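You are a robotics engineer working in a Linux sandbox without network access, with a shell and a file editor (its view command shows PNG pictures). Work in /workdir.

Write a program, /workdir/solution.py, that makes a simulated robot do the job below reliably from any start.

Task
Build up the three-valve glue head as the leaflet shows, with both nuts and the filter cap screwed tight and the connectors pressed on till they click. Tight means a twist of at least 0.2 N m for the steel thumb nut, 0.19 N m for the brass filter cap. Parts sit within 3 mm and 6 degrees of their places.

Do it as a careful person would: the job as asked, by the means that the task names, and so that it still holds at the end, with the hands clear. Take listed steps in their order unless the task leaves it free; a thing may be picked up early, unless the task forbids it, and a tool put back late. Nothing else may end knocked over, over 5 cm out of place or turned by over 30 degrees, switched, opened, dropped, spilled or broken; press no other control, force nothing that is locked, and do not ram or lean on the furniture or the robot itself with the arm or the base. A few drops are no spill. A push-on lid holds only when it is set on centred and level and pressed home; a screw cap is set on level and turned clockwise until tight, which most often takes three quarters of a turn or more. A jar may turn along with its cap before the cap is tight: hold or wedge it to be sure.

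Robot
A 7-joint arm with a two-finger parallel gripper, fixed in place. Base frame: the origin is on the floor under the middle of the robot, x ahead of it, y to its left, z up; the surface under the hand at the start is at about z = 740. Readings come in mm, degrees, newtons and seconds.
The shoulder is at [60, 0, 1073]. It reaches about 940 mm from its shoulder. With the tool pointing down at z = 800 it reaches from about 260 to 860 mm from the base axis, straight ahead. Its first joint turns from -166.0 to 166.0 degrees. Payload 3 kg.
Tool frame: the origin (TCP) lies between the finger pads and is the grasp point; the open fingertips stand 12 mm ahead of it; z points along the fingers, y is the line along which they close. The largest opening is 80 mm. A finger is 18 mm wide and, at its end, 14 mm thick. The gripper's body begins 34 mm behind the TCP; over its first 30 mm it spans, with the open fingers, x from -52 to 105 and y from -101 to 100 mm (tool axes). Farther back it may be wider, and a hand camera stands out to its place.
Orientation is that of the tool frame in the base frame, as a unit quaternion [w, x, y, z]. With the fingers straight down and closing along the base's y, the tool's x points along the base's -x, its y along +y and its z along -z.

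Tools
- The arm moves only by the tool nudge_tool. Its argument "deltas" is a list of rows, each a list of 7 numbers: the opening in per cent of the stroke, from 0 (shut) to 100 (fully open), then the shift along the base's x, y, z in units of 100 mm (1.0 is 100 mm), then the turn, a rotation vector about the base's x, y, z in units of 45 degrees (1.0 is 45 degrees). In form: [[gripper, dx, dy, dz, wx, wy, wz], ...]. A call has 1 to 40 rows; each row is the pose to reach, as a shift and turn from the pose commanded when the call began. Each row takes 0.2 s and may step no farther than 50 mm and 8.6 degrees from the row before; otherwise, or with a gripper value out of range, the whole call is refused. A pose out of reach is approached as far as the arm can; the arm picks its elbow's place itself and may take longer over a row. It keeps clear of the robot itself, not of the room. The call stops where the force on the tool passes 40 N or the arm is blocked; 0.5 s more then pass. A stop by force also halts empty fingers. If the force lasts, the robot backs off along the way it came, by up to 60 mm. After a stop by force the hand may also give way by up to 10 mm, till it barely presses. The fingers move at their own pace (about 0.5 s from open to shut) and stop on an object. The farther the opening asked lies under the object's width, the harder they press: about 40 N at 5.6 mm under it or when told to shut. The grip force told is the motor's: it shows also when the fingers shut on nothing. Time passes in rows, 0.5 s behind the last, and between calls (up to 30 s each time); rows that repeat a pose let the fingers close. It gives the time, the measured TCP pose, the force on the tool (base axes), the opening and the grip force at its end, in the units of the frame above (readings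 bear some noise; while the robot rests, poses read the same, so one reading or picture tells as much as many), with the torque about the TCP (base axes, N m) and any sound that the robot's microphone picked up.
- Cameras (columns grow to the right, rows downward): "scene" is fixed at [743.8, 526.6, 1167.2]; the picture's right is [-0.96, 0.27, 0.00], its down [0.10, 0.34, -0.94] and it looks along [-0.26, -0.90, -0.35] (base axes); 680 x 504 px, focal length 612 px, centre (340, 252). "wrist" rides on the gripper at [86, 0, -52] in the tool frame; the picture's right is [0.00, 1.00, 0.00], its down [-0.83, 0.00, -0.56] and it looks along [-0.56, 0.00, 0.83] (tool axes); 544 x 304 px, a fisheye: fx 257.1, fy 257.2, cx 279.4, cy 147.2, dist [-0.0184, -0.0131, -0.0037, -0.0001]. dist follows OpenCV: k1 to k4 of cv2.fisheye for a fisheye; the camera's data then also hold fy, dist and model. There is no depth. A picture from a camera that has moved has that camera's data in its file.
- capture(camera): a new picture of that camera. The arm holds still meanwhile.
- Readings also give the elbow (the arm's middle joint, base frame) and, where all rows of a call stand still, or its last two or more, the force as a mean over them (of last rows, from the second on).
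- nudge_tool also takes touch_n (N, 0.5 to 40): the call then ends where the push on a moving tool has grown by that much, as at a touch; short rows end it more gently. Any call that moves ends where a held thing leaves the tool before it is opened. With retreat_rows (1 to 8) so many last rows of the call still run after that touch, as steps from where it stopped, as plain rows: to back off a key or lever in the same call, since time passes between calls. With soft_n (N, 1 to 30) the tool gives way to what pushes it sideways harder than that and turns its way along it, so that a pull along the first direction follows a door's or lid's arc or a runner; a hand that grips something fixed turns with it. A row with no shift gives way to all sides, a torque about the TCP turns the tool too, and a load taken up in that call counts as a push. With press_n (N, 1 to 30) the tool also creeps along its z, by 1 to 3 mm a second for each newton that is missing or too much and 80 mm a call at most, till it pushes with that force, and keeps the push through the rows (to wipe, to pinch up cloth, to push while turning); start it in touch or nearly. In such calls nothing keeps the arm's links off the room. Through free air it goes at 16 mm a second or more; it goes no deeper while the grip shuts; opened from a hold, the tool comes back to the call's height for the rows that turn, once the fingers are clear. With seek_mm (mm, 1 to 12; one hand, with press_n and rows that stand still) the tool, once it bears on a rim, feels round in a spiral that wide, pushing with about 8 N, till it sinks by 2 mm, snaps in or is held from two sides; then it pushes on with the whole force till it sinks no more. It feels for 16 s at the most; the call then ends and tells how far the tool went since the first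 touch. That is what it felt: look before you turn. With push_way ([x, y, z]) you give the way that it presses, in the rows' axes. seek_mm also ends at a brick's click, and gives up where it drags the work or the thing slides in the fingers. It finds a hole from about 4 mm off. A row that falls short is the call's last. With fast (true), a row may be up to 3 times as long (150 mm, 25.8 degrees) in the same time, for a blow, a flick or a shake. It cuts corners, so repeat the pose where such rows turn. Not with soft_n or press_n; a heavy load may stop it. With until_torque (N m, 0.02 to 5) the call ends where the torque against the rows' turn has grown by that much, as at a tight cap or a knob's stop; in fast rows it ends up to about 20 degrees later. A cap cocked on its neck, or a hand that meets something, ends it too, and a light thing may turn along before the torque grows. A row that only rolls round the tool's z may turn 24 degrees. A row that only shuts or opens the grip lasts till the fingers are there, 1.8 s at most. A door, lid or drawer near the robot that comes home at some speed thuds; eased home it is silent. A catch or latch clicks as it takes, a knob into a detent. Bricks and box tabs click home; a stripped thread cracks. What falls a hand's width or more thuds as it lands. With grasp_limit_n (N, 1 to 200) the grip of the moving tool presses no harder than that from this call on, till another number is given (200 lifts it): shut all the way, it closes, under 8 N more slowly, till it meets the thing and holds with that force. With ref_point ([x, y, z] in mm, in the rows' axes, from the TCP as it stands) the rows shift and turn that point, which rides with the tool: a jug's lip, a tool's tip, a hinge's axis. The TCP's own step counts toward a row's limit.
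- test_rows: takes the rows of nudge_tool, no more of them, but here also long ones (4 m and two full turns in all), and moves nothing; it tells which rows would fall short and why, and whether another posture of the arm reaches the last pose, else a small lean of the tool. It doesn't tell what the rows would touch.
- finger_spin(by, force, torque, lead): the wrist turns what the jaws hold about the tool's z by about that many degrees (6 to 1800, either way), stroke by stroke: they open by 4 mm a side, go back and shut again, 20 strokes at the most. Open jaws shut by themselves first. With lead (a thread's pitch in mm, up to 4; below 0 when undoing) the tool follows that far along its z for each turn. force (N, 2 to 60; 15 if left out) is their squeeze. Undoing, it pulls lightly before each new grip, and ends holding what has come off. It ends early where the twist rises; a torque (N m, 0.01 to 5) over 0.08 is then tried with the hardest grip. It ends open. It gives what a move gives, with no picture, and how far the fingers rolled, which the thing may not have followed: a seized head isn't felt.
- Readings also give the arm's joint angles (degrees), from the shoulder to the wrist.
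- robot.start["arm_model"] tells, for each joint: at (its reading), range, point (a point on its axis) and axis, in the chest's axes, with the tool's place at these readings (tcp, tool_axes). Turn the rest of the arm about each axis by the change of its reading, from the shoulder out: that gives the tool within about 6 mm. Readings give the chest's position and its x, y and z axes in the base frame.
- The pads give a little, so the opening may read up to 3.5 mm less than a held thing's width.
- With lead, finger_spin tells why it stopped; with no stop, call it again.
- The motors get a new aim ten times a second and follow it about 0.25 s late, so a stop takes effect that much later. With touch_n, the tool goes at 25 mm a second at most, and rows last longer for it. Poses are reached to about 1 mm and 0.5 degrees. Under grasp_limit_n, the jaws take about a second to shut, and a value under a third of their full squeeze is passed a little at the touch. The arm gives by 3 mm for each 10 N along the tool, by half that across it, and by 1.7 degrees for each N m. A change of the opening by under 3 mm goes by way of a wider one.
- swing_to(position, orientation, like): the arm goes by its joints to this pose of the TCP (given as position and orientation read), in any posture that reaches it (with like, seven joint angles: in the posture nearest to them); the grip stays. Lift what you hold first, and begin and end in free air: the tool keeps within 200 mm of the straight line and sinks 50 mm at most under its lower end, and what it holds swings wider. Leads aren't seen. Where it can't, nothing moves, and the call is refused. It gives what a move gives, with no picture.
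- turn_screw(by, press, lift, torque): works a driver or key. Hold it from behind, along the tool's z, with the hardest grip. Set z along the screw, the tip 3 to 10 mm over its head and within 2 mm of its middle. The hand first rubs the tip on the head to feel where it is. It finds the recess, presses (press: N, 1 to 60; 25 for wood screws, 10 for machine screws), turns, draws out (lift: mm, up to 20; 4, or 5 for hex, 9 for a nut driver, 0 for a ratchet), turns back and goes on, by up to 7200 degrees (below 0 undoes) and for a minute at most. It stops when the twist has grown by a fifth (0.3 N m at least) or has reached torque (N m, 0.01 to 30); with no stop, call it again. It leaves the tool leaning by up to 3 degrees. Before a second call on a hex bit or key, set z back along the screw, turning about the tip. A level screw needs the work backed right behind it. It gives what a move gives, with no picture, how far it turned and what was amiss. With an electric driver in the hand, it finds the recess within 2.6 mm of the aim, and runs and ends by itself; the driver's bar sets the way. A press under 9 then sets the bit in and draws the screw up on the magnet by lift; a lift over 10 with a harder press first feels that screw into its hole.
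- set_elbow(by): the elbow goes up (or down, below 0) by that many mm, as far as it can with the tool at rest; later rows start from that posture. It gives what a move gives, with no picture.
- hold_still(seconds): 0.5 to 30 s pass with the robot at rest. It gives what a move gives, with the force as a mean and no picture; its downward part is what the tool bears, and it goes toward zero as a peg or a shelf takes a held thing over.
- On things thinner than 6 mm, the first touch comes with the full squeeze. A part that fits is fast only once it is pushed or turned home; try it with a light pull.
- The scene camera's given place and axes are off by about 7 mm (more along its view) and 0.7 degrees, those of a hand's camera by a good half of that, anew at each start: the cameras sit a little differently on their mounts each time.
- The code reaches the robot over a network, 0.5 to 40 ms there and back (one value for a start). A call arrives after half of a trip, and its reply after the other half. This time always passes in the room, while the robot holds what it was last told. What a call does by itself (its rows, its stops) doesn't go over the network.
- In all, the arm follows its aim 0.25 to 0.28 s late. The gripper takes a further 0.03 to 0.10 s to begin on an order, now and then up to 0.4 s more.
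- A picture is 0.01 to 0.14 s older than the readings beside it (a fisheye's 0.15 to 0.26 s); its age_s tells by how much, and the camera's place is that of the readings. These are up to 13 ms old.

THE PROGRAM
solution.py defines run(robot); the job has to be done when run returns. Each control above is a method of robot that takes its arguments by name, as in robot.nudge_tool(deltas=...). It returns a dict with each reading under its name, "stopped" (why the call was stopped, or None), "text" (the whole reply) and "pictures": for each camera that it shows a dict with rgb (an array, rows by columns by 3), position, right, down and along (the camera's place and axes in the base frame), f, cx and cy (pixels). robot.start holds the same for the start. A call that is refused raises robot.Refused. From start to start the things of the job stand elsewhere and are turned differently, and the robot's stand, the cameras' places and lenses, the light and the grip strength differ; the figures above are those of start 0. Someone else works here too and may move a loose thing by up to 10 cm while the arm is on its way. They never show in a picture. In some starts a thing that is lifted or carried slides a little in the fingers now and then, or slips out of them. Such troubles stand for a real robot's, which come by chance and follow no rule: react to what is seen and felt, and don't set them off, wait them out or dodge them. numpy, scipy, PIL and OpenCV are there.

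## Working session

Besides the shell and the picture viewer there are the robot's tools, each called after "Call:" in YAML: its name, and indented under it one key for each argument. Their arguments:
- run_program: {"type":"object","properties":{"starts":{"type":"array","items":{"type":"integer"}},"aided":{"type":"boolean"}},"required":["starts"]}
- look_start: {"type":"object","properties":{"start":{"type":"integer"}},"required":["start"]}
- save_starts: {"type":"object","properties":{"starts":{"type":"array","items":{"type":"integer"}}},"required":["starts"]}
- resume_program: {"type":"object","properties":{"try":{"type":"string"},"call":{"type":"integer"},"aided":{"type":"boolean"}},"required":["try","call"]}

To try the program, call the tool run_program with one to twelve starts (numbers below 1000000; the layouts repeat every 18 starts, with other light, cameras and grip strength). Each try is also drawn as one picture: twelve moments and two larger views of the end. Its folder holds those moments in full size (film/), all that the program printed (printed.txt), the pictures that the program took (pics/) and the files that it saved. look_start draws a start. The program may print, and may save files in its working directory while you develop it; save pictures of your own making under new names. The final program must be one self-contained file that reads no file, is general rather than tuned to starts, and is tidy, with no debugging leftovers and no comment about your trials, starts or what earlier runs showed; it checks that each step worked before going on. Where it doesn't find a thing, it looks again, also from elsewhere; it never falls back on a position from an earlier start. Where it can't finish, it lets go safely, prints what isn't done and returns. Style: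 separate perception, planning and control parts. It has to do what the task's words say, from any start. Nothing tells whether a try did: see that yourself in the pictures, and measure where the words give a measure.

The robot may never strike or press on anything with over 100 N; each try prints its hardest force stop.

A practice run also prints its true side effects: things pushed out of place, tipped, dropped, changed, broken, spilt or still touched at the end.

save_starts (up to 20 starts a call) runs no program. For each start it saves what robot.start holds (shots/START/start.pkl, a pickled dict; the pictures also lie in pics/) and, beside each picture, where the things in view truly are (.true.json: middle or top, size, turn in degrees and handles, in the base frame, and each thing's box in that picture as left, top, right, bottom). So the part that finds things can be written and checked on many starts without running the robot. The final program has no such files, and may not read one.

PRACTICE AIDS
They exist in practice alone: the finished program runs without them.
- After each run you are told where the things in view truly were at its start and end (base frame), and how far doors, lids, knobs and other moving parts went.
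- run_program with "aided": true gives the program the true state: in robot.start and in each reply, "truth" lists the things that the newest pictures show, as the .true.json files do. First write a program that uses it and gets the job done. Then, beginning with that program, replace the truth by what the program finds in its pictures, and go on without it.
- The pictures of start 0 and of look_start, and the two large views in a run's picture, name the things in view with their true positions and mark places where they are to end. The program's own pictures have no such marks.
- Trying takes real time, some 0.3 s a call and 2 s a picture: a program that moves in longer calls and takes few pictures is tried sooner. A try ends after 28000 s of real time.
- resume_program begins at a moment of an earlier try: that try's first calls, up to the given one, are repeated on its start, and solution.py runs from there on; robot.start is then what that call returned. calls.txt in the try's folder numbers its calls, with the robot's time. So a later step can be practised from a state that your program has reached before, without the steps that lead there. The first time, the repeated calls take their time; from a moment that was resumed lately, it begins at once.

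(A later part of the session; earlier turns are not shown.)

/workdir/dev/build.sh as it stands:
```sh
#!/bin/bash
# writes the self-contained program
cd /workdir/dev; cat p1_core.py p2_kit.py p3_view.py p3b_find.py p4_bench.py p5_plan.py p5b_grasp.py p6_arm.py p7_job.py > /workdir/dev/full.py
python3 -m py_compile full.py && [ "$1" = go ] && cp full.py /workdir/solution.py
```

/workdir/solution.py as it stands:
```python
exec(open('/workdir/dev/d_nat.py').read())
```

```bash
cd /workdir/dev; cat p6_arm.py; sed -n 1,260p p7_job.py
```

```text
# ----------------------------------------------------------------------------------------------
# Control: moving the arm
# ----------------------------------------------------------------------------------------------


class Trouble(Exception):
    """A step that did not work out. WEIGHT: how much it counts toward giving up."""
    WEIGHT = 1.0


class OutOfReach(Trouble):
    """The arm cannot get to a pose; nothing has moved."""
    WEIGHT = 0.3


class Missing(Trouble):
    """A search all over the bench did not find the part."""
    WEIGHT = 4.0


class Slip(Trouble):
    """The part has left the fingers."""


def paced(poses, step, angle=8.0):
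    """Rows along the poses (the first is where the tool is), none longer than step or turning more than angle."""
    gaps = [np.linalg.norm(gap(a, b), axis=1) for a, b in zip(poses, poses[1:])]
    clock = np.r_[0, np.cumsum([max(move / step, spin / angle) + 1e-6 for move, spin in gaps])]
    marks = np.interp(np.linspace(0, clock[-1], int(clock[-1]) + 2)[1:], clock, np.arange(len(poses)))
    firsts = np.minimum(marks.astype(int), len(poses) - 2)
    return [between(poses[k], poses[k + 1], mark - k) for k, mark in zip(firsts, marks)]


class Arm:
    """The arm, the gripper and the hand camera. Moves are reckoned from the pose as it was last read."""
    COMPLIANCE = np.array([0.15, 0.15, 0.3])

    def __init__(self, robot):
        self.robot = robot
        self.reading = robot.start
        self.opening = self.width
        self.mount = Mount()
        self.camera = inverse(self.pose) @ View(robot.start['pictures']['wrist']).told
        self.loaded = False
        self.clicks = 0

    @property
    def pose(self):
        w, x, y, z = self.reading['orientation']
        pose = shift(*self.reading['position'])
        pose[:3, :3] = Rotation.from_quat([x, y, z, w]).as_matrix()
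        return pose

    @property
    def width(self):
        return float(self.reading['width'])

    @property
    def force(self):
        return np.array(self.reading.get('mean force', self.reading['wrist_force']), float)

    @property
    def twist(self):
        """The torque in N m with which a thing in the fingers resists being turned clockwise about the upright."""
        return float(self.reading['torque'][2])

    @property
    def joints(self):
        return self.reading['joint angles']

    def rows(self, start, poses):
        """The poses as shifts and turns from start; a turn runs on past half a circle without a jump."""
        grip, rows, last = float(np.clip(self.opening / 0.8, 0, 100)), [], np.zeros(3)
        for move, spin in (gap(start, pose) for pose in poses):
            last = min(spin, spin - 360 * unit(spin), key=lambda choice: np.linalg.norm(choice - last))
            rows.append([grip, *map(float, np.r_[move / 100, last / 45])])
        return rows

    def send(self, poses, **options):
        """Runs the rows, in as many calls as they need. False if one was stopped.

        A stop for a finger that comes off a part already let go is of no account.
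        """
        start = self.pose
        while poses:
            turned = np.cumsum([np.linalg.norm(gap(a, b)[1]) for a, b in zip([start, *poses], poses[:40])])
            count = max(1, np.count_nonzero(turned < 170))
            try:
                self.reading = self.robot.nudge_tool(deltas=self.rows(start, poses[:count]), **options)
            except self.robot.Refused as refusal:
                raise Trouble(f'a move was refused ({refusal})') from refusal
            self.clicks += 'snap' in str(self.reading.get('heard'))
            parted = re.search(r'row (\d+).*left the tool', str(self.reading['stopped']))
            if self.loaded and (self.width < 4 or parted):
                raise Slip('the part slipped out of the fingers')
            if parted:
                row = min(int(parted[1]), count)
                start, poses = self.pose, paced([self.pose, poses[row - 1]], 10) + poses[row:]
            elif self.reading['stopped']:
                return False
            else:
                start, poses = poses[count - 1], poses[count:]
        return True

    def move(self, goal, step=20.0, rest=0, **options):
        return self.send(paced([self.pose, goal], step) + [goal] * rest, **options)

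    def rise(self, height, step=15.0, **options):
        return self.move(shift(z=height) @ self.pose, step, **options)

    def raise_elbow(self):
        """Brings the elbow back up where it has wandered aside, provided that the wrist is high enough to swing."""
        if abs(self.joints[2]) > 28 and Posture(self.pose, self.joints[6]).balls[0, 2] > TABLE + 270:
            self.reading = self.robot.set_elbow(by=200)

    def reaches(self, legs):
        """Asks the robot whether it can run along the legs."""
        poses = paced([self.pose, *itertools.chain(*legs)], 80, 25)[:39] + [legs[-1][-1]]
        return 'would fall short' not in self.robot.test_rows(deltas=self.rows(self.pose, poses))['text']

    def follow(self, legs):
        """Runs the legs of a route, slowly on the way up and down, and comes to rest at their ends."""
        rows = []
        for leg, speed in zip(legs, (15, 25 if self.loaded else 42, 15)):
            if len(leg) > 2 or distance(*leg) > 1 or len(legs) == 1:
                rows += paced(leg, speed) + [leg[-1]]
        if not self.send(rows + rows[-1:]):
            raise Trouble(f'the arm was stopped on its way ({self.reading["stopped"]})')

    def settle(self, goal, slack=0.45):
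        """Takes out the small error with which a pose is reached."""
        for _ in range(6):
            move, spin = gap(self.pose, goal)
            if np.hypot(*move[:2]) < slack and abs(move[2]) < 2 * slack and np.linalg.norm(spin) < 0.7:
                return
            if np.linalg.norm(self.force) > 6 or not self.move(between(self.pose, goal, 0.85), 10, rest=1):
                return

    def unload(self, keep=0.0):
        """Gives way to the force on the tool, so that nothing springs when the fingers open. keep: a push to leave."""
        if 'mean force' not in self.reading:
            self.send([self.pose] * 3)
        for _ in range(4):
            excess, axes = self.force - keep * Z, self.pose[:3, :3]
            if np.linalg.norm(excess) < 4:
                return
            self.move(shift(*0.8 * axes @ (self.COMPLIANCE * (excess @ axes))) @ self.pose, 3, rest=3)

    def squeeze(self, force):
        """Shuts the fingers; a little higher up if they catch on something."""
        self.opening = 0.0
        if not self.send([self.pose] * 2, grasp_limit_n=force):
            self.rise(1, rest=5)

    def open(self, width):
        self.opening, self.loaded = width, False
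        self.send([self.pose] * 2)

    def look(self):
        reply = self.robot.capture(camera='wrist')
        return View(reply['pictures']['wrist'], self.mount, self.pose, self.width)


# ----------------------------------------------------------------------------------------------
# The job: looking round
# ----------------------------------------------------------------------------------------------


class Lookout:
    """Takes the hand camera to where it sees what is sought, and keeps what is known of the bench.

    examined: the places that have had their closer look in the present search.
    """
    SWEEP = [(x, -150) for x in (330, 110, -110, -330)] + [(x, 120) for x in (-330, -110, 110, 330)]

    def __init__(self, arm):
        self.arm, self.bench, self.examined = arm, None, []
        self.spreads = itertools.cycle((1.0, 1.4, 1.2))

    def view(self, room, target, span, rolls=(0, -180, -90, 90), pitches=(25, 12, 0, -15)):
        """A list of one view of the target, from the handiest of these stances; empty if none can be taken."""
        self.arm.opening = 10
        self.arm.raise_elbow()
        now, points, options = stance_of(self.arm.pose)[5], swept_points(self.arm.width), []
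        for (i, roll), (j, pitch) in itertools.product(enumerate(rolls), enumerate(pitches)):
            pose = outlook(self.arm.camera, target, span, roll, pitch)
            if np.isfinite(strain(pose)) and room.safe_height(pose, points) <= pose[2, 3]:
                options.append((strain(pose) + 10 * j + 40 * (i > 1) + abs(roll - now) / 6, pose))
        for _, pose in sorted(options, key=lambda option: option[0]):
            legs = route(self.arm.pose, pose, room, points)
            if legs and self.arm.reaches(legs):
                self.arm.follow(legs)
                return [self.arm.look()]
        return []

    def circle(self, target, span):
        """Views of the target from three sides."""
        room, sides = self.bench.room(), [(0, -30, 30), (-100, -120, -75), (-180, -160, 90)]
        order = 1 if stance_of(self.arm.pose)[5] > -90 else -1
        return [view for rolls in sides[::order] for view in self.view(room, target, span, rolls, (0, 12, -15, 25))]

    def sweep(self):
        """Views all over the bench, from other places than the last time."""
        room, frame, spread = self.bench.room(), self.bench.manifold.pose, next(self.spreads)
        return [view for spot in self.SWEEP for view in self.view(room, apply(frame, spread * np.r_[spot, 0]), 300)]

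    def overview(self, ahead):
        """Finds the manifold and the leaflet from high up, first in the direction given and then to its sides."""
        empty, views = Room(shift(z=TABLE), np.zeros((2, 2)), []), []
        for aside in (0, 35, -35):
            for pitch in (22, -12):
                pose = turn(Z, ahead + aside) @ shift(450, 0, TABLE + 370) @ turn(Y, pitch) @ DOWN
                self.arm.follow(route(self.arm.pose, pose, empty, hand_points(10)))
                views.append(self.arm.look())
            manifold = find_manifold(views)
            leaflet = manifold and find_leaflet(views, manifold)
            if leaflet:
                self.bench = Bench(manifold, leaflet, views)
                return views
        raise Trouble('the manifold with its leaflet was not found')

    def survey(self, scene):
        """Finds the manifold, learns from it how the camera sits, and then finds the parts."""
        self.arm.opening = 10
        ahead = bench_bearing(scene)
        high = self.overview(bearing(self.arm.pose[:3, 3]) if ahead is None else ahead)
        bench, wide, close = self.bench, self.sweep(), []
        for span in (210, 240):
            room, deck = bench.room(), apply(bench.manifold.pose, (32, 0, DECK))
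            for roll in (-180, -125, -70, -15, 40, 90):
                close += self.view(room, deck, span, (roll,), (0, 10, -10, 20))
            if align_camera(close, wide, bench.manifold) > 0.5:
                break
        else:
            raise Trouble('the pictures of the manifold do not agree')
        bench.leaflet = refine_leaflet(high + wide, bench.manifold, bench.leaflet)
        bench.leaflet_home = bench.leaflet.middle
        bench.chart(high + wide)
        bench.search(wide + close, (bench.manifold.pose, 540, 340))
        bench.chart(high + wide + close)
        for kind in bench.SEARCH_ORDER:
            self.follow_up(kind)
        for kind in [kind for kind in PARTS if bench.missing(kind)][:1]:
            self.look_for(kind, None)

    def examine(self, near):
        """Takes stock anew round a point, and gives the views."""
        spot = np.r_[near[:2], TABLE]
        views = self.circle(spot, 260)
        self.bench.review(views)
        self.bench.search(views, (shift(*spot), 170, 170), tumbled=True)
        return views

    def relocate_leaflet(self):
        bench, room = self.bench, self.bench.room()
        views = [view for x in (-150, 150) for view in self.view(room, apply(bench.leaflet.pose, (x, 0, 0)), 280)]
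        if views:
            bench.leaflet = refine_leaflet(views, bench.manifold, bench.leaflet)

    def follow_up(self, kind):
        """Has a closer look at up to three places, new ones, where a missing thing of the kind may be."""
        bench = self.bench
        for _ in range(3):
            fresh = [body.middle * (1, 1, 0) + TABLE * Z for body in bench.suspected(kind)
                     if all(np.linalg.norm(body.middle[:2] - spot[:2]) > 40 for spot in self.examined)]
            if not (fresh and bench.missing(kind)):
                return
            self.examined.append(fresh[0])
            bench.suspects = [(merit, body) for merit, body in bench.suspects
                              if np.linalg.norm(body.middle[:2] - fresh[0][:2]) > 40]
            views = self.examine(fresh[0])
            if bench.missing(kind) and kind in PARTS:
                bench.weigh(bench.perched(kind, views, shift(*fresh[0]), (30, 30)))

    def look_for(self, kind, near):
        """Seeks the missing parts of a kind, however they lie: round a point, all over the bench, and on the head.

        If none is seen for sure, the likeliest suspect is left to the fingers to try.
        """
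        bench = self.bench
        bench.suspects, self.examined = [], []
        if near is not None:
            self.examine(near)
            self.follow_up(kind)
        if bench.missing(kind):
            views = self.sweep()
            bench.review(views)
            bench.search(views, (bench.manifold.pose, 640, 440), tumbled=True)
            for sought in ['rack'] * (kind == 'plunger') + [kind]:
                self.follow_up(sought)
        for frame in (bench.manifold.pose @ shift(x) for x in (-45, 110)):
            if bench.missing(kind):
                bench.weigh(bench.perched(kind, self.circle(apply(frame, DECK * Z), 215), frame, (95, 55)))
        self.follow_up(kind)
        if bench.missing(kind):
            for body in bench.suspected(kind, bench.LIKELY)[:1]:
                bench.add(body)


# ----------------------------------------------------------------------------------------------
# The job: fitting the parts
# ----------------------------------------------------------------------------------------------


class Handler:
    """Takes a part, carries it and lets it go.

    held: the kind of part in the fingers. hold: the tool's pose in its frame.
    lost: the kind of part that got out of sight last, and where.
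    barred: tool poses that have proved to be of no use. doubted: places where a view did not show a part.
    balks: places where the fingers did not get round a part.
    """
    HOVER, DROOP = 50.0, 12.0

    def __init__(self, arm, bench):
        self.arm, self.bench = arm, bench
        self.held, self.hold, self.grip, self.lost = None, None, None, None
        self.barred, self.doubted, self.balks = [], [], []

    def in_hand(self):
        return Body(self.held, self.arm.pose @ inverse(self.hold))

    def travel(self, grasp, height):
        """Goes to a height over the grasp, if the arm can get to the grasp itself."""
        arm, room, points = self.arm, self.bench.room(), swept_points(self.arm.width, grasp.opening)
        if self.held:
            corners = apply(inverse(self.hold), SHAPES[self.held].corners)
            points = np.vstack([points, *(apply(turn(Y, droop), corners) for droop in (-self.DROOP, 0, self.DROOP))])
        arm.raise_elbow()
        legs = route(arm.pose, shift(z=height) @ grasp.pose, room, points)
        if legs and arm.reaches([*legs, [grasp.pose]]):
            steep = len(legs) == 3 and room.arm_gap(Posture(grasp.pose).balls) < 2 * Room.ARM_MARGIN
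            arm.follow(legs[:2] if steep else legs)
            if room.arm_gap(Posture(grasp.pose, arm.joints[6]).balls) > Room.LEAST_ARM_MARGIN:
                return arm.follow(legs[2:]) if steep else None
        self.barred.append(grasp.pose)
        raise OutOfReach('the hand cannot get there')

    def approach(self, goal):
        """Goes down to a pose, feeling for what may be in the way. True if it got there."""
        arm, over = self.arm, shift(z=5) @ goal
        rows = paced([arm.pose, shift(z=30) @ goal, over], 10) + [over]
        if arm.send(rows, touch_n=8) and arm.move(goal, 3, rest=1, touch_n=8):
            arm.settle(goal, 0.6)
        else:
            arm.unload()
        return arm.pose[2, 3] < goal[2, 3] + 2.5

    def lose_sight(self, body):
        self.bench.loose.remove(body)
        self.lost = body.kind, body.middle

    def balk(self, transfer, why):
        self.barred.append(transfer.take.pose)
        self.balks.append(transfer.body.middle)
        self.lose_sight(transfer.body)
        raise Trouble(why)

    def hopeless(self, body):
        """Whether the fingers have failed several times to get round the body where it is."""
        return sum(np.linalg.norm(spot - body.middle) < 15 for spot in self.balks) >= 3

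    def doubt(self, body):
        """Notes that a view does not show the body. False the second time at one place, when the view is to blame."""
        self.doubted.append(body.middle)
        return all(np.linalg.norm(spot - body.middle) > 6 for spot in self.doubted[:-1])

    def take(self, transfer):
        """Looks at the part from over it, and grips it where it then is."""
        arm, body, grasp = self.arm, transfer.body, transfer.take
        self.travel(grasp, self.HOVER)
        arm.open(grasp.opening)
        before = body.pose
        if not self.bench.confirm(body, [arm.look()]) and self.doubt(body):
            self.lose_sight(body)
            raise Trouble('it is not to be seen where it was')
        if np.linalg.norm(gap(before, body.pose), axis=1).max() > 8:
            raise Trouble('it stands otherwise than it seemed from afar')
        if not self.approach(body.pose @ inverse(before) @ grasp.pose):
            self.balk(transfer, 'the fingers met something on their way down')
        arm.squeeze(PARTS[body.kind].squeeze)
        if not -3.5 < arm.width - transfer.grip.width < 1.5 + 0.7 * skew_of(body.kind, transfer.grip, transfer.hold):
            self.bench.phantoms += [body] * (arm.width < 4)
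            self.balk(transfer, f'the fingers closed to {arm.width:.1f} mm')
        stray = twist_of(inverse(body.pose @ transfer.hold) @ arm.pose) * BETWEEN_PADS
        self.held, self.hold, self.grip, arm.loaded = body.kind, nudged(transfer.hold, stray), transfer.grip, True
        self.bench.loose.remove(body)

    def shove(self, shove, **options):
        """Slides the body along the table with the fingers shut."""
        arm, start = self.arm, shove.start
        self.travel(start, self.HOVER)
        self.barred.append(start.pose)
        arm.open(start.opening)
        self.approach(start.pose)
        first = arm.pose
        if distance(first, start.pose) < 8:
            arm.send([first] * 3 + paced([first, shift(*shove.move) @ first], 4), **options)
            arm.unload()
            share = gap(first, arm.pose)[0] @ shove.move / (shove.move @ shove.move)
            shove.body.pose = shove.course(share)[-1]
        arm.rise(self.HOVER, rest=1)

    def lift(self):
        """Tries with a light pull whether the part comes free."""
        return self.arm.rise(10, step=5, touch_n=15)

    def check_hold(self, view):
        """Whether the part is to be made out in the fingers. If it has slid there, the hold is set right."""
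        slide = slide_in_hand(self.in_hand(), view, self.bench.bodies)
        if slide is not None and slide.any():
            self.hold = self.hold @ inverse(nudged(np.eye(4), slide))
            raise Trouble('it has slid in the fingers')
        return slide is not None or not self.doubt(self.in_hand())

    def set_down(self, grasp):
        """Puts the part on the table; how it then lies has to be seen."""
        if grasp.pose is None:
            raise Trouble('there is no place to put it down')
        self.travel(grasp, 30)
        self.approach(grasp.pose)
```

```bash
cd /workdir/dev; sed -n 261,700p p7_job.py
```

```text
        self.let_go(grasp.opening)

    def disown(self):
        """From here on, the part is not counted as being in the fingers."""
        if self.held:
            self.lost = self.held, self.arm.pose[:3, 3]
        self.held, self.arm.loaded = None, False

    def let_go(self, opening):
        self.disown()
        self.arm.unload()
        self.arm.open(opening)
        self.arm.rise(self.HOVER, rest=1)

    def withdraw(self):
        """Opens the fingers where they are shut and lifts the hand clear of all parts."""
        arm = self.arm
        if arm.opening == 0:
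            arm.unload()
            arm.open(arm.width + SNUG)
        if arm.pose[2, 3] < TABLE + 185:
            arm.rise(TABLE + 190 - arm.pose[2, 3], rest=1)


class Screwing:
    """Turns a threaded part on its seat, stroke by stroke, between the rolls low and high."""
    LIGHT_GRIP, HARD_GRIP = 20.0, 200.0
    RUN_DOWN_TORQUE, TIGHTENING_TORQUE, PROOF_TORQUE = 0.14, 0.36, 0.23

    def __init__(self, arm, room, seat, grip):
        self.arm, self.opening = arm, round(grip.width + SNUG)
        self.goal = seat @ grip.frame @ DOWN @ shift(z=-BITE)
        self.low, self.high = free_sweep(room, self.goal, hand_points(self.opening))
        if self.high - self.low < 30:
            raise Trouble('the hand has no room to turn it')

    def stance(self, height, roll):
        return pose_of(np.r_[self.goal[:3, 3] + height * Z, 0, 0, roll])

    def roll(self, angle, pace, lead=0.0, **options):
        """Turns the hand clockwise, following a thread. Gives the angle that it turned and whether it was stopped."""
        start = self.arm.pose
        angles = np.linspace(0, angle, int(abs(angle) / pace) + 2)[1:]
        free = self.arm.send([start @ shift(z=lead * a / 360) @ turn(Z, a) for a in angles], **options)
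        return stance_of(self.arm.pose)[5] - stance_of(start)[5], not free

    def regrip(self, height, roll, force):
        self.arm.unload()
        self.arm.open(self.opening)
        self.roll(roll - stance_of(self.arm.pose)[5], 22)
        self.arm.settle(self.stance(height, roll), 0.6)
        self.arm.squeeze(force)
        self.arm.unload()

    def run_down(self, height):
        """Spins the part, which stands so high over its seat, till the twist rises."""
        allowance = 360 * (1.6 * height / THREAD_LEAD + 1.5)
        self.regrip(height, self.low, self.LIGHT_GRIP)
        self.arm.unload(keep=4)
        while allowance > 0:
            angle, met = self.roll(self.high - self.low, 20, THREAD_LEAD, until_torque=self.RUN_DOWN_TORQUE)
            height, allowance = max(0, height - THREAD_LEAD * angle / 360), allowance - max(angle, 30)
            if met:
                return
            self.regrip(height, self.low, self.LIGHT_GRIP)

    def back_off(self, height):
        """Undoes a part that binds before it is home by a stroke."""
        self.regrip(height, self.high, self.HARD_GRIP)
        self.roll(self.low - self.high, 12, THREAD_LEAD, until_torque=self.TIGHTENING_TORQUE)

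    def meets(self, torque, span, pace):
        """Whether the part, turned with the hardest grip, resists with the torque within the span."""
        self.regrip(0, self.low, self.HARD_GRIP)
        growth = max(0.06, torque - self.arm.twist)
        return self.roll(min(span, self.high - self.low), pace, until_torque=growth)[1]

    def tighten(self):
        """Turns till the twist is well over what is asked, or the pads slip. True if the part then bears that twist."""
        for _ in range(3):
            firm = 0
            for _ in range(3):
                firm += self.meets(self.TIGHTENING_TORQUE, 80, 8)
                if firm == 2:
                    return True
            if self.meets(self.PROOF_TORQUE, 40, 3):
                return True
        return False


class Builder:
    """Takes one part after the other to its seat, and makes sure of each before it goes on.

    foreseen: the loose parts of which it has been thought out whether the growing head will hem them in.
    """
    SETBACKS, TRIES_PER_GRIP, REPEATS = 24, 4, 8

    def __init__(self, arm, lookout):
        self.arm, self.lookout, self.bench = arm, lookout, lookout.bench
        self.handler = Handler(arm, self.bench)
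        self.tries, self.foreseen = 0, []

    def build(self):
        for _ in range(len(STEPS) + self.REPEATS):
            if self.bench.unfitted:
                self.install(*self.bench.unfitted[0])

    def is_due(self, kind, index):
        return self.bench.unfitted[:1] == [(kind, index)]

    def install(self, kind, index):
        handler, patience, troubled = self.handler, self.SETBACKS, False
        handler.barred, handler.doubted, handler.lost, self.bench.phantoms = [], [], None, []
        while self.is_due(kind, index):
            if patience <= 0:
                raise Trouble(f'{name_of(kind, index)} could not be fitted')
            try:
                if troubled and not handler.held:
                    handler.withdraw()
                troubled = False
                self.attempt(kind, index)
                patience -= 0.7
            except Trouble as trouble:
                print(f'{name_of(kind, index)}: {trouble}')
                troubled, patience = not isinstance(trouble, OutOfReach), patience - trouble.WEIGHT
                if isinstance(trouble, Slip):
                    handler.disown()

    def planner(self, body):
        """A planner for the body's way to the first free seat of its kind."""
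        index = next(index for kind, index in self.bench.unfitted if kind == body.kind)
        return Planner(self.bench, body, self.bench.seat(body.kind, index), self.handler.barred)

    def attempt(self, kind, index):
        """One step toward having the seat filled: a part is fitted, or else one is put where it is handier."""
        handler, seat = self.handler, self.bench.seat(kind, index)
        if not handler.held:
            self.seek(kind, index)
            if kind == 'bar' and not any(self.bench.over_head(bar.middle) for bar in self.bench.of_kind('bar')):
                self.bench.review_coils(self.lookout.circle(apply(seat, (0, -10, -20)), 230))
            transfer = self.choose(kind, index) if self.is_due(kind, index) else None
            if transfer is None:
                return None
            handler.take(transfer)
            self.tries = 0
            if not handler.lift():
                if PARTS[kind].thread and distance(handler.in_hand().pose, seat) < PARTS[kind].thread + 5:
                    return self.screw(kind, index)
                handler.disown()
                raise Trouble('what the fingers hold does not come free')
        planner = self.planner(handler.in_hand())
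        grasp = planner.seating(handler.hold, handler.grip, stance_of(self.arm.pose)[5])
        if handler.held == kind and grasp.cost < np.inf and self.tries < self.TRIES_PER_GRIP:
            return self.seat(kind, index, grasp)
        return handler.set_down(planner.proven_laying(handler.hold, handler.grip))

    def seek(self, kind, index):
        """Finds the parts that are unaccounted for. One that was lost near its seat may have fallen onto it."""
        bench, seat = self.bench, self.bench.seat(kind, index)[:3, 3]
        (lost, near), self.handler.lost = self.handler.lost or (kind, None), None
        if lost == kind and bench.missing(kind) and near is not None and np.hypot(*(near - seat)[:2]) < 45:
            body = bench.on_seat(kind, index, self.lookout.circle(seat, 200))
            if body and bench.sits_right(body, index) and not (PARTS[kind].thread or kind == 'connector'):
                bench.enter(body, index)
            elif body:
                bench.loose.append(body)
        if bench.missing(lost):
            self.lookout.look_for(lost, near)
        if lost != kind and bench.missing(kind):
            self.lookout.look_for(kind, None)

    def choose(self, kind, index):
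        """The next transfer, or None if something was pushed aside instead.

        A part that is in the way at the seat goes first, then any that would be hemmed in later, then the handiest.
        """
        seat, bodies = self.bench.seat(kind, index), self.bench.of_kind(kind)
        if not bodies:
            raise Missing('none is in sight')
        astray = [body for body in bodies if distance(body.pose, seat) < 30]
        best = Transfer() if astray else self.rescue(kind)
        if not best.body:
            plans = [self.planner(body).plan() for body in astray or bodies if not self.handler.hopeless(body)]
            best = min(plans, key=lambda plan: plan.cost, default=best)
        return best if best.body else self.make_room((astray or bodies)[0])

    def rescue(self, kind):
        """A transfer for a part that stands so near the manifold that the hand would not get round it later."""
        for body in self.bench.loose:
            near = self.bench.manifold.clearance(body.points) < 120
            if near and body.kind in PARTS and body not in self.foreseen:
                planner = self.planner(body)
                if not planner.supposing(self.bench.built_up_to(body.kind)).within_grasp(100):
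                    transfer = planner.plan() if body.kind == kind else planner.aside()
                    if transfer.body:
                        return transfer
                self.foreseen.append(body)
        return Transfer()

    def make_room(self, body):
        """Has a closer look at a part that the hand cannot get round, and moves it or what is in the way.

        Gives the transfer for that, or None if it was done by pushing.
        """
        handler = self.handler
        self.lookout.examine(body.middle)
        if body not in self.bench.loose:
            handler.lost = body.kind, body.middle
            raise Trouble('it is not to be seen where it was')
        planner = self.planner(body)
        transfer = Transfer() if handler.hopeless(body) else planner.plan()
        if transfer.body:
            return transfer
        drag, enough = planner.shoving()
        drag, enough = (drag, enough) if drag else planner.shoving(inset=2.0)
        if not enough:
            hindrance = planner.hindrance()
            transfer = self.planner(hindrance).aside() if hindrance else transfer
            if transfer.body:
                return transfer
            push = planner.easing()
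            if push:
                handler.shove(push, touch_n=12)
                return self.lookout.relocate_leaflet()
        if drag:
            handler.shove(drag, press_n=4, push_way=[0, 0, -1])
        handler.lose_sight(body)
        if not drag:
            self.bench.phantoms += [body] * (not handler.barred)
            handler.barred, handler.balks = [], []
            raise Trouble('the hand cannot get round it as it lies')
        return None

    def seat(self, kind, index, grasp):
        """Puts the held part on its seat, makes it fast, lets go and looks at it."""
        arm, handler, bench, part = self.arm, self.handler, self.bench, PARTS[kind]
        hover = part.mouth + 15 + 0.3 * abs(handler.grip.frame[0, 3])
        handler.travel(grasp, hover)
        self.tries += 1
        view, planned = arm.look(), bench.seat(kind, index)
        if not handler.check_hold(view):
            self.tries = self.TRIES_PER_GRIP
            raise Trouble('it is not to be made out in the fingers')
        if kind == 'connector':
            bench.locate_coil(index, view, handler.in_hand())
        goal = bench.seat(kind, index) @ inverse(planned) @ grasp.pose
        if not self.insert(kind, goal):
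            arm.unload()
            arm.move(shift(z=hover) @ goal, 5)
            raise Trouble('it does not go onto its seat')
        if part.thread:
            return self.screw(kind, index)
        handler.let_go(grasp.opening)
        body = self.inspect(kind, index)
        if kind != 'connector' and not bench.sits_right(body, index):
            bench.loose.append(body)
            raise Trouble('it does not sit right')
        bench.enter(body, index)

    def insert(self, kind, goal):
        """Lowers the part onto its seat, feeling round for the way in if it catches. True if it went home."""
        arm, part, clicks = self.arm, PARTS[kind], self.arm.clicks
        over = shift(z=part.mouth + 4) @ goal
        if not arm.move(over, 4, rest=1, touch_n=8):
            return False
        arm.settle(over)
        if kind == 'connector':
            arm.move(goal, 2, touch_n=3)
            if arm.pose[2, 3] < goal[2, 3] + part.mouth + 1:
                arm.send([arm.pose] * 2, press_n=30, seek_mm=3)
            return arm.clicks > clicks
        rest = shift(z=part.thread) @ goal
        near = shift(z=4) @ rest
        arm.send(paced([arm.pose, near], 4) + paced([near, shift(z=-3) @ rest], 1.5), touch_n=8)
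        caught = np.inf
        while rest[2, 3] + 2.4 < arm.pose[2, 3] < caught - 4:
            caught = arm.pose[2, 3]
            arm.send([arm.pose] * 2, press_n=10, seek_mm=4, push_way=[0, 0, -1])
        return arm.pose[2, 3] < rest[2, 3] + (2.4 if part.thread else 6)

    def screw(self, kind, index):
        """Runs the part that stands on its thread down, looks that it is home, and tightens it."""
        handler, bench, seat = self.handler, self.bench, self.bench.seat(kind, index)
        height = np.clip(handler.in_hand().place[2] - seat[2, 3], 0, PARTS[kind].thread)
        handler.disown()
        screwing = Screwing(self.arm, bench.room(), seat, PARTS[kind].grips[0])
        screwing.run_down(height)
        handler.let_go(screwing.opening)
        body = self.inspect(kind, index)
        bench.loose.append(body)
        height = max(0.0, body.place[2] - seat[2, 3])
        grasp = Grasp(screwing.stance(height, screwing.low), screwing.opening)
        handler.travel(grasp, handler.HOVER)
        self.arm.open(grasp.opening)
        if not handler.approach(grasp.pose):
            handler.lose_sight(body)
            raise Trouble('the fingers met something on their way down')
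        if height > 1.5:
            screwing.back_off(height)
            raise Trouble('it binds before it is home')
        if not screwing.tighten():
            print(f'{name_of(kind, index)}: the pads slip before it is proved tight')
        handler.let_go(screwing.opening)
        bench.loose.remove(body)
        bench.enter(body, index)

    def inspect(self, kind, index):
        """The part as it is seen at its seat. One that looks amiss is looked at from other sides too."""
        bench, views = self.bench, [self.arm.look()]
        body = bench.on_seat(kind, index, views)
        if not (body and bench.sits_right(body, index)):
            body = bench.on_seat(kind, index, views + self.lookout.circle(bench.seat(kind, index)[:3, 3], 200))
        if not body:
            raise Trouble('it is not to be seen on its seat')
        return body

    def finish(self):
        """Puts down what the hand may still hold, and takes the hand clear."""
        handler = self.handler
        if handler.held:
            handler.barred = []
            handler.set_down(self.planner(handler.in_hand()).laying(handler.hold, handler.grip))
        handler.withdraw()
        self.arm.rise(80)


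def run(robot):
    arm = Arm(robot)
    lookout, builder = Lookout(arm), None
    try:
        lookout.survey(View(robot.start['pictures']['scene']))
        builder = Builder(arm, lookout)
        builder.build()
    except Exception as trouble:
        print(f'Giving up: {trouble}.')
    try:
        if builder:
            builder.finish()
    except Exception as trouble:
        print(f'The hand could not be taken clear: {trouble}.')
    left = [name_of(*step) for step in (builder.bench.unfitted if builder else STEPS)]
    print(f'Not fitted: {", ".join(left)}.' if left else 'The glue head is built up.')
```

```bash
cd /workdir/dev; mkdir -p bak/c12; cp p*.py bak/c12/; ./build.sh go; wc /workdir/solution.py; md5sum /workdir/solution.py; grep -n "open(\|exec(\|pickle\|truth" /workdir/solution.py | grep -v "arm.open\|def open"
```

```text
  2619  15643 130558 /workdir/solution.py
a970f312dc354f014e74d58fad615f6d  /workdir/solution.py
```

Call:
run_program:
  starts: [104,105,106,107,108,109,110,111]

```text
start 104: the program ran to its end; ended at 1375 s after 942 calls; force stops 0; side effects: none; picture: runs/042_start104/film.png
truly, at the start (base frame, mm): small blue seal middle [397.0, 129.0, 744.0], turned 140.0 degrees; plunger needle middle [636.0, 279.0, 769.0], turned -110.0 degrees; core tube middle [679.0, 374.0, 766.0], turned -65.0 degrees; black valve coil middle [443.0, -283.0, 757.0], turned -82.0 degrees; small blue seal middle [458.0, 215.0, 744.0], turned 9.0 degrees; plunger needle middle [621.0, 237.0, 769.0], turned -110.0 degrees; core tube middle [710.0, 129.0, 766.0], turned -41.0 degrees; black valve coil middle [649.0, -452.0, 757.0], turned -176.0 degrees; small blue seal middle [462.0, -45.0, 744.0], turned 99.0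 degrees; plunger needle middle [606.0, 194.0, 769.0], turned -110.0 degrees; core tube middle [710.0, 280.0, 766.0], turned 161.0 degrees; black valve coil middle [397.0, -141.0, 757.0], turned -35.0 degrees; red clamp bar middle [716.0, -28.0, 745.0], turned -86.0 degrees; short filter screen middle [804.0, -305.0, 763.0], turned -134.0 degrees; grey connector middle [513.0, -91.0, 752.0], turned -14.0 degrees; grey connector middle [721.0, -270.0, 752.0], turned 124.0 degrees
truly, at the end (base frame, mm): black valve coil middle [576.0, 11.0, 827.0], turned -91.0 degrees; small blue seal middle [590.0, 77.0, 800.0], turned 4.0 degrees; black valve coil middle [577.0, 77.0, 827.0], turned -90.0 degrees; core tube middle [590.0, 77.0, 829.0], turned 146.0 degrees; black valve coil middle [577.0, -52.0, 827.0], turned -90.0 degrees; red clamp bar middle [591.0, 13.0, 849.0], turned -90.0 degrees; grey connector middle [553.0, -52.0, 832.0], turned -90.0 degrees; grey connector middle [553.0, 12.0, 832.0], turned -93.0 degrees; grey connector middle [554.0, 77.0, 832.0], turned -91.0 degrees; steel thumb nut middle [590.0, -21.0, 861.0], turned -134.0 degrees; steel thumb nut middle [590.0, 44.0, 861.0], turned -28.0 degrees; brass filter cap middle [590.0, -120.0, 817.0], turned 103.0 degrees; leaflet middle [922.0, 14.0, 873.0], turned -90.0 degrees; needle holder middle [621.0, 237.0, 754.0], turned -110.0 degrees
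core tube 3: the part slipped out of the fingers
thumb nut 2: the part slipped out of the fingers
The glue head is built up.

start 105: the program ran to its end; ended at 1533 s after 1054 calls; force stops 0; side effects: none; picture: runs/042_start105/film.png
truly, at the start (base frame, mm): small blue seal middle [899.0, 240.0, 744.0], turned -114.0 degrees; plunger needle middle [645.0, 323.0, 769.0], turned -73.0 degrees; core tube middle [512.0, -39.0, 766.0], turned -141.0 degrees; black valve coil middle [438.0, -45.0, 757.0], turned -73.0 degrees; small blue seal middle [481.0, 96.0, 744.0], turned 83.0 degrees; plunger needle middle [658.0, 279.0, 769.0], turned -73.0 degrees; core tube middle [420.0, 218.0, 766.0], turned 133.0 degrees; black valve coil middle [722.0, -298.0, 757.0], turned 174.0 degrees; small blue seal middle [506.0, 281.0, 744.0], turned 136.0 degrees; plunger needle middle [671.0, 236.0, 769.0], turned -73.0 degrees; core tube middle [759.0, 266.0, 766.0], turned -123.0 degrees; black valve coil middle [721.0, -185.0, 757.0], turned -104.0 degrees; red clamp bar middle [708.0, 83.0, 745.0], turned -127.0 degrees; short filter screen middle [650.0, -194.0, 763.0], turned -77.0 degrees; grey connector middle [594.0, -224.0, 752.0], turned -13.0 degrees; grey connector middle [457.0, -190.0, 752.0], turned -132.0 degrees
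truly, at the end (base frame, mm): black valve coil middle [577.0, 11.0, 827.0], turned -90.0 degrees; black valve coil middle [576.0, 77.0, 827.0], turned -90.0 degrees; small blue seal middle [590.0, 77.0, 800.0], turned 132.0 degrees; black valve coil middle [578.0, -53.0, 827.0], turned -90.0 degrees; red clamp bar middle [589.0, 11.0, 849.0], turned -90.0 degrees; grey connector middle [555.0, -53.0, 832.0], turned -90.0 degrees; grey connector middle [554.0, 12.0, 832.0], turned -90.0 degrees; grey connector middle [553.0, 77.0, 832.0], turned -90.0 degrees; steel thumb nut middle [590.0, 45.0, 861.0], turned -40.0 degrees; steel thumb nut middle [590.0, -20.0, 861.0], turned -145.0 degrees; brass filter cap middle [590.0, -120.0, 817.0], turned -96.0 degrees; leaflet middle [912.0, -17.0, 873.0], turned -97.0 degrees
core tube 1: the part slipped out of the fingers
core tube 3: the part slipped out of the fingers
core tube 3: it has slid in the fingers
connector 3: it has slid in the fingers
filter screen: the part slipped out of the fingers
filter screen: the hand cannot get there
The glue head is built up.

start 106: the program ran to its end; ended at 1265 s after 854 calls; force stops 0; side effects: none; picture: runs/042_start106/film.png
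truly, at the start (base frame, mm): small blue seal middle [232.0, 678.0, 744.0], turned -108.0 degrees; plunger needle middle [393.0, 744.0, 769.0], turned -71.0 degrees; core tube middle [560.0, 530.0, 766.0], turned 52.0 degrees; black valve coil middle [658.0, 280.0, 757.0], turned 128.0 degrees; small blue seal middle [374.0, 483.0, 744.0], turned -9.0 degrees; plunger needle middle [408.0, 702.0, 769.0], turned -71.0 degrees; core tube middle [541.0, 659.0, 766.0], turned -50.0 degrees; black valve coil middle [689.0, 451.0, 757.0], turned -19.0 degrees; small blue seal middle [240.0, 491.0, 744.0], turned -103.0 degrees; plunger needle middle [423.0, 659.0, 769.0], turned -71.0 degrees; core tube middle [312.0, 534.0, 766.0], turned -131.0 degrees; black valve coil middle [658.0, 106.0, 757.0], turned -72.0 degrees; red clamp bar middle [608.0, 552.0, 745.0], turned -43.0 degrees; short filter screen middle [702.0, 371.0, 763.0], turned -77.0 degrees; grey connector middle [525.0, 299.0, 752.0], turned 35.0 degrees; grey connector middle [417.0, 381.0, 752.0], turned 128.0 degrees
truly, at the end (base frame, mm): black valve coil middle [553.0, 406.0, 827.0], turned -44.0 degrees; black valve coil middle [507.0, 452.0, 827.0], turned -45.0 degrees; small blue seal middle [469.0, 507.0, 800.0], turned -108.0 degrees; core tube middle [468.0, 507.0, 829.0], turned -145.0 degrees; black valve coil middle [459.0, 497.0, 827.0], turned -45.0 degrees; red clamp bar middle [515.0, 461.0, 849.0], turned -45.0 degrees; grey connector middle [537.0, 390.0, 832.0], turned -45.0 degrees; grey connector middle [491.0, 436.0, 832.0], turned -44.0 degrees; grey connector middle [443.0, 481.0, 832.0], turned -45.0 degrees; steel thumb nut middle [492.0, 484.0, 861.0], turned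 -158.0 degrees; steel thumb nut middle [538.0, 438.0, 861.0], turned 50.0 degrees; brass filter cap middle [608.0, 368.0, 817.0], turned 89.0 degrees; leaflet middle [756.0, 660.0, 873.0], turned -46.0 degrees
The glue head is built up.

start 107: the program ran to its end; ended at 1254 s after 856 calls; force stops 0; side effects: none; picture: runs/042_start107/film.png
truly, at the start (base frame, mm): small blue seal middle [441.0, 323.0, 744.0], turned -94.0 degrees; plunger needle middle [308.0, 653.0, 769.0], turned -44.0 degrees; core tube middle [557.0, 543.0, 766.0], turned -60.0 degrees; black valve coil middle [465.0, 222.0, 757.0], turned 60.0 degrees; small blue seal middle [306.0, 753.0, 744.0], turned -149.0 degrees; plunger needle middle [341.0, 622.0, 769.0], turned -44.0 degrees; core tube middle [355.0, 776.0, 766.0], turned -49.0 degrees; black valve coil middle [552.0, 204.0, 757.0], turned -44.0 degrees; small blue seal middle [340.0, 457.0, 744.0], turned -22.0 degrees; plunger needle middle [374.0, 591.0, 769.0], turned -44.0 degrees; core tube middle [346.0, 537.0, 766.0], turned -170.0 degrees; black valve coil middle [481.0, 103.0, 757.0], turned 139.0 degrees; red clamp bar middle [614.0, 474.0, 745.0], turned 72.0 degrees; short filter screen middle [400.0, 374.0, 763.0], turned 1.0 degrees; grey connector middle [671.0, 286.0, 752.0], turned -61.0 degrees; grey connector middle [849.0, 275.0, 752.0], turned 131.0 degrees
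truly, at the end (base frame, mm): black valve coil middle [517.0, 371.0, 827.0], turned -45.0 degrees; black valve coil middle [425.0, 463.0, 827.0], turned -45.0 degrees; small blue seal middle [433.0, 472.0, 800.0], turned -18.0 degrees; core tube middle [434.0, 472.0, 829.0], turned 180.0 degrees; black valve coil middle [471.0, 417.0, 827.0], turned -45.0 degrees; red clamp bar middle [479.0, 426.0, 849.0], turned 135.0 degrees; grey connector middle [409.0, 446.0, 832.0], turned -45.0 degrees; grey connector middle [500.0, 355.0, 832.0], turned -46.0 degrees; grey connector middle [454.0, 400.0, 832.0], turned -45.0 degrees; steel thumb nut middle [502.0, 403.0, 861.0], turned -103.0 degrees; steel thumb nut middle [456.0, 449.0, 861.0], turned 56.0 degrees; brass filter cap middle [573.0, 332.0, 817.0], turned 79.0 degrees; leaflet middle [728.0, 636.0, 873.0], turned -44.0 degrees
connector 3: it is not to be seen where it was
The glue head is built up.

start 108: the program ran to its end; ended at 1459 s after 1003 calls; force stops 0; side effects: none; picture: runs/042_start108/film.png
truly, at the start (base frame, mm): small blue seal middle [692.0, -70.0, 744.0], turned 132.0 degrees; plunger needle middle [780.0, -203.0, 769.0], turned -127.0 degrees; core tube middle [529.0, -101.0, 766.0], turned 118.0 degrees; black valve coil middle [258.0, -564.0, 757.0], turned 138.0 degrees; small blue seal middle [612.0, -310.0, 744.0], turned -180.0 degrees; plunger needle middle [752.0, -239.0, 769.0], turned -127.0 degrees; core tube middle [684.0, -208.0, 766.0], turned 31.0 degrees; black valve coil middle [283.0, -696.0, 757.0], turned 52.0 degrees; small blue seal middle [742.0, -37.0, 744.0], turned 156.0 degrees; plunger needle middle [725.0, -274.0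, 769.0], turned -127.0 degrees; core tube middle [422.0, -202.0, 766.0], turned -174.0 degrees; black valve coil middle [100.0, -513.0, 757.0], turned 112.0 degrees; red clamp bar middle [615.0, -411.0, 745.0], turned -141.0 degrees; short filter screen middle [409.0, -290.0, 763.0], turned -26.0 degrees; grey connector middle [443.0, -589.0, 752.0], turned 120.0 degrees; grey connector middle [207.0, -543.0, 752.0], turned -24.0 degrees
truly, at the end (base frame, mm): small blue seal middle [543.0, -292.0, 800.0], turned 119.0 degrees; black valve coil middle [533.0, -284.0, 827.0], turned -134.0 degrees; black valve coil middle [441.0, -375.0, 827.0], turned -135.0 degrees; core tube middle [451.0, -384.0, 829.0], turned 171.0 degrees; black valve coil middle [488.0, -329.0, 827.0], turned -135.0 degrees; red clamp bar middle [496.0, -339.0, 849.0], turned -135.0 degrees; grey connector middle [472.0, -312.0, 832.0], turned -135.0 degrees; grey connector middle [516.0, -268.0, 832.0], turned -134.0 degrees; grey connector middle [425.0, -359.0, 832.0], turned -134.0 degrees; steel thumb nut middle [473.0, -361.0, 861.0], turned -120.0 degrees; steel thumb nut middle [519.0, -315.0, 861.0], turned -75.0 degrees; brass filter cap middle [403.0, -431.0, 817.0], turned -133.0 degrees; leaflet middle [671.0, -631.0, 873.0], turned -136.0 degrees
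seal 3: it has slid in the fingers
valve coil 1: it has slid in the fingers
thumb nut 2: the part slipped out of the fingers
thumb nut 2: it is not to be seen where it was
The glue head is built up.

start 109: the program ran to its end; ended at 1467 s after 1024 calls; force stops 0; side effects: none; picture: runs/042_start109/film.png
truly, at the start (base frame, mm): small blue seal middle [437.0, 780.0, 744.0], turned -89.0 degrees; plunger needle middle [234.0, 684.0, 769.0], turned -58.0 degrees; core tube middle [131.0, 685.0, 766.0], turned 10.0 degrees; black valve coil middle [632.0, 245.0, 757.0], turned 62.0 degrees; small blue seal middle [290.0, 842.0, 744.0], turned -139.0 degrees; plunger needle middle [258.0, 646.0, 769.0], turned -58.0 degrees; core tube middle [545.0, 598.0, 766.0], turned -58.0 degrees; black valve coil middle [615.0, 483.0, 757.0], turned 1.0 degrees; small blue seal middle [360.0, 362.0, 744.0], turned 174.0 degrees; plunger needle middle [282.0, 608.0, 769.0], turned -58.0 degrees; core tube middle [406.0, 697.0, 766.0], turned 86.0 degrees; black valve coil middle [545.0, 122.0, 757.0], turned -103.0 degrees; red clamp bar middle [453.0, 357.0, 745.0], turned 135.0 degrees; short filter screen middle [711.0, 384.0, 763.0], turned 9.0 degrees; grey connector middle [407.0, 272.0, 752.0], turned 72.0 degrees; grey connector middle [552.0, 446.0, 752.0], turned -178.0 degrees
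truly, at the end (base frame, mm): core tube middle [398.0, 506.0, 829.0], turned -20.0 degrees; black valve coil middle [480.0, 406.0, 827.0], turned -45.0 degrees; black valve coil middle [435.0, 451.0, 827.0], turned -46.0 degrees; small blue seal middle [398.0, 507.0, 800.0], turned -176.0 degrees; core tube middle [490.0, 415.0, 829.0], turned 71.0 degrees; black valve coil middle [390.0, 497.0, 827.0], turned -45.0 degrees; red clamp bar middle [444.0, 460.0, 849.0], turned -45.0 degrees; grey connector middle [373.0, 480.0, 832.0], turned -45.0 degrees; grey connector middle [464.0, 389.0, 832.0], turned -46.0 degrees; grey connector middle [419.0, 435.0, 832.0], turned -45.0 degrees; steel thumb nut middle [467.0, 438.0, 861.0], turned 147.0 degrees; steel thumb nut middle [421.0, 484.0, 861.0], turned -67.0 degrees; brass filter cap middle [537.0, 368.0, 817.0], turned -75.0 degrees; leaflet middle [699.0, 636.0, 873.0], turned -45.0 degrees
valve coil 1: it does not sit right
thumb nut 1: the part slipped out of the fingers
The glue head is built up.

start 110: the program ran to its end; ended at 1305 s after 911 calls; force stops 0; side effects: none; picture: runs/042_start110/film.png
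truly, at the start (base frame, mm): small blue seal middle [729.0, 417.0, 744.0], turned -8.0 degrees; plunger needle middle [637.0, 403.0, 769.0], turned -120.0 degrees; core tube middle [458.0, 211.0, 766.0], turned -20.0 degrees; black valve coil middle [412.0, -105.0, 757.0], turned 156.0 degrees; small blue seal middle [477.0, 441.0, 744.0], turned -133.0 degrees; plunger needle middle [614.0, 364.0, 769.0], turned -120.0 degrees; core tube middle [661.0, 480.0, 766.0], turned 26.0 degrees; black valve coil middle [511.0, -22.0, 757.0], turned -40.0 degrees; small blue seal middle [738.0, 285.0, 744.0], turned 162.0 degrees; plunger needle middle [591.0, 325.0, 769.0], turned -120.0 degrees; core tube middle [733.0, 359.0, 766.0], turned 43.0 degrees; black valve coil middle [734.0, -277.0, 757.0], turned 44.0 degrees; red clamp bar middle [724.0, 157.0, 745.0], turned -33.0 degrees; short filter screen middle [742.0, -116.0, 763.0], turned -98.0 degrees; grey connector middle [468.0, 111.0, 752.0], turned -164.0 degrees; grey connector middle [795.0, -185.0, 752.0], turned 7.0 degrees
truly, at the end (base frame, mm): core tube middle [589.0, 47.0, 829.0], turned -45.0 degrees; black valve coil middle [577.0, 176.0, 827.0], turned -89.0 degrees; core tube middle [589.0, 177.0, 829.0], turned 6.0 degrees; black valve coil middle [576.0, 47.0, 827.0], turned -90.0 degrees; small blue seal middle [590.0, 178.0, 800.0], turned 173.0 degrees; black valve coil middle [576.0, 112.0, 827.0], turned -91.0 degrees; red clamp bar middle [589.0, 112.0, 849.0], turned -90.0 degrees; grey connector middle [553.0, 47.0, 832.0], turned -90.0 degrees; grey connector middle [553.0, 112.0, 832.0], turned -91.0 degrees; grey connector middle [554.0, 176.0, 832.0], turned -89.0 degrees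; steel thumb nut middle [590.0, 80.0, 861.0], turned -166.0 degrees; steel thumb nut middle [590.0, 145.0, 861.0], turned 137.0 degrees; brass filter cap middle [590.0, -20.0, 817.0], turned -153.0 degrees; leaflet middle [926.0, 72.0, 873.0], turned -92.0 degrees
The glue head is built up.

start 111: the program ran to its end; ended at 1416 s after 924 calls; force stops 0; side effects: none; picture: runs/042_start111/film.png
truly, at the start (base frame, mm): small blue seal middle [236.0, 649.0, 744.0], turned 38.0 degrees; plunger needle middle [306.0, 813.0, 769.0], turned -62.0 degrees; core tube middle [408.0, 812.0, 766.0], turned -66.0 degrees; black valve coil middle [591.0, 173.0, 757.0], turned -130.0 degrees; small blue seal middle [180.0, 762.0, 744.0], turned -70.0 degrees; plunger needle middle [327.0, 773.0, 769.0], turned -62.0 degrees; core tube middle [508.0, 748.0, 766.0], turned -157.0 degrees; black valve coil middle [843.0, 404.0, 757.0], turned -110.0 degrees; small blue seal middle [41.0, 706.0, 744.0], turned 78.0 degrees; plunger needle middle [348.0, 733.0, 769.0], turned -62.0 degrees; core tube middle [520.0, 572.0, 766.0], turned 172.0 degrees; black valve coil middle [768.0, 275.0, 757.0], turned 141.0 degrees; red clamp bar middle [545.0, 622.0, 745.0], turned -44.0 degrees; short filter screen middle [267.0, 685.0, 763.0], turned 150.0 degrees; grey connector middle [290.0, 517.0, 752.0], turned -108.0 degrees; grey connector middle [457.0, 410.0, 752.0], turned -9.0 degrees
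truly, at the end (base frame, mm): core tube middle [454.0, 521.0, 829.0], turned 79.0 degrees; black valve coil middle [355.0, 603.0, 827.0], turned -45.0 degrees; black valve coil middle [445.0, 513.0, 827.0], turned -46.0 degrees; black valve coil middle [400.0, 557.0, 827.0], turned -45.0 degrees; red clamp bar middle [409.0, 567.0, 849.0], turned -45.0 degrees; grey connector middle [429.0, 497.0, 832.0], turned -45.0 degrees; grey connector middle [338.0, 587.0, 832.0], turned -45.0 degrees; grey connector middle [384.0, 541.0, 832.0], turned -45.0 degrees; steel thumb nut middle [386.0, 590.0, 861.0], turned -168.0 degrees; steel thumb nut middle [432.0, 544.0, 861.0], turned 77.0 degrees; brass filter cap middle [502.0, 474.0, 817.0], turned 70.0 degrees; leaflet middle [677.0, 780.0, 873.0], turned -43.0 degrees; needle holder middle [327.0, 774.0, 754.0], turned -62.0 degrees
The glue head is built up.
```

View /workdir/runs/042_start105/film.png

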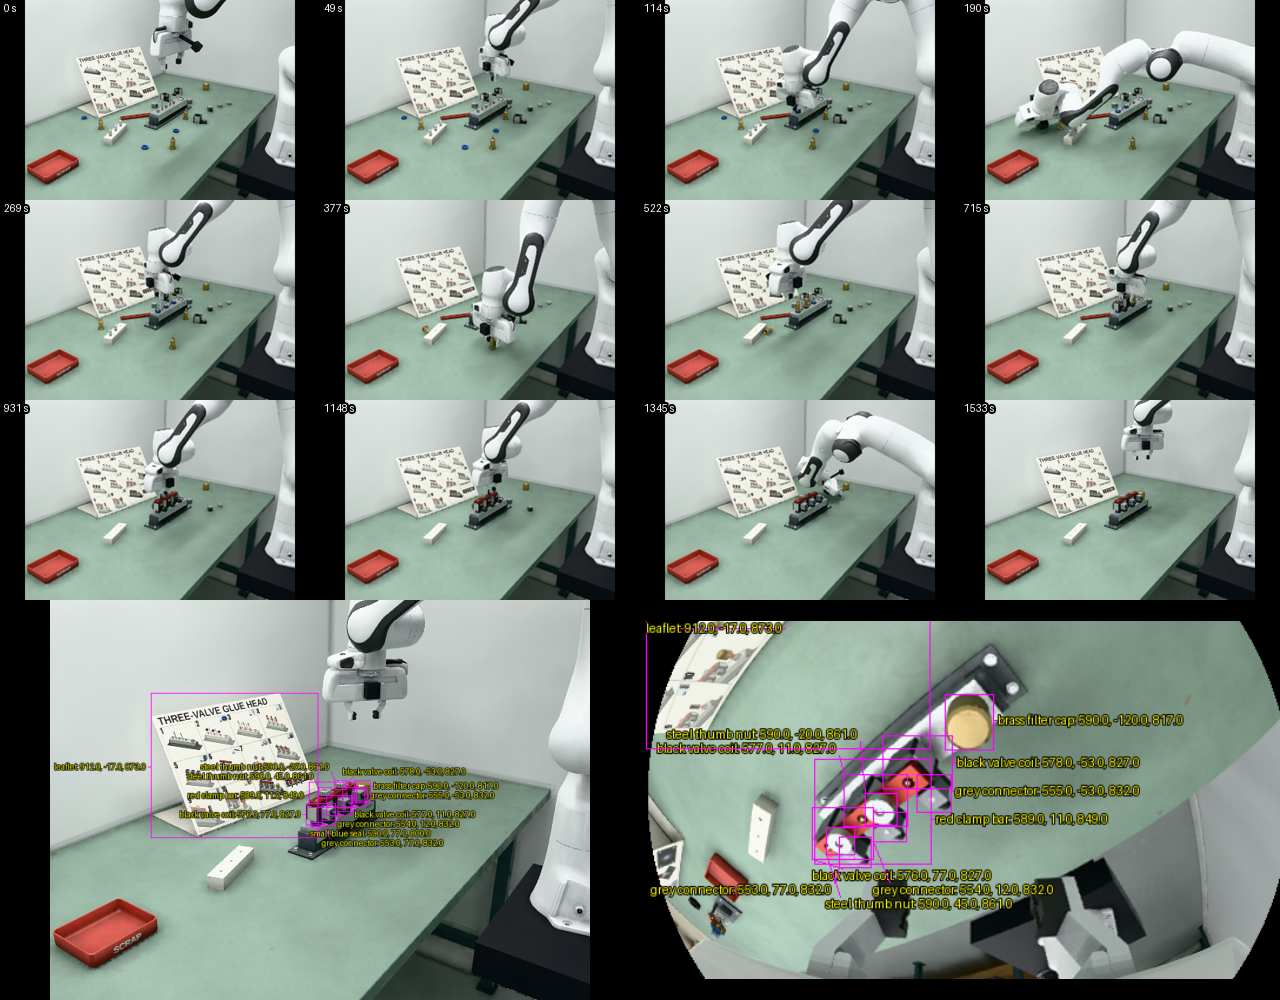

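```bash
cd /workdir/runs; ls 042_start104; ls 042_start104/film; head -5 042_start104/calls.txt; tail -5 042_start104/calls.txt; cat 042_start104/printed.txt
```

```text
calls.txt
film
film.png
pics
printed.txt
solution.py
00_0s.png
01_50s.png
02_113s.png
03_168s.png
04_238s.png
05_332s.png
06_461s.png
07_633s.png
08_869s.png
09_1016s.png
10_1190s.png
11_1375s.png
1 2.4 s nudge_tool
2 2.4 s capture
3 4.4 s nudge_tool
4 4.4 s capture
5 16.9 s test_rows
938 1369.7 s nudge_tool
939 1370.8 s nudge_tool
940 1372.3 s nudge_tool
941 1373.6 s nudge_tool
942 1375.3 s nudge_tool
core tube 3: the part slipped out of the fingers
thumb nut 2: the part slipped out of the fingers
The glue head is built up.
```

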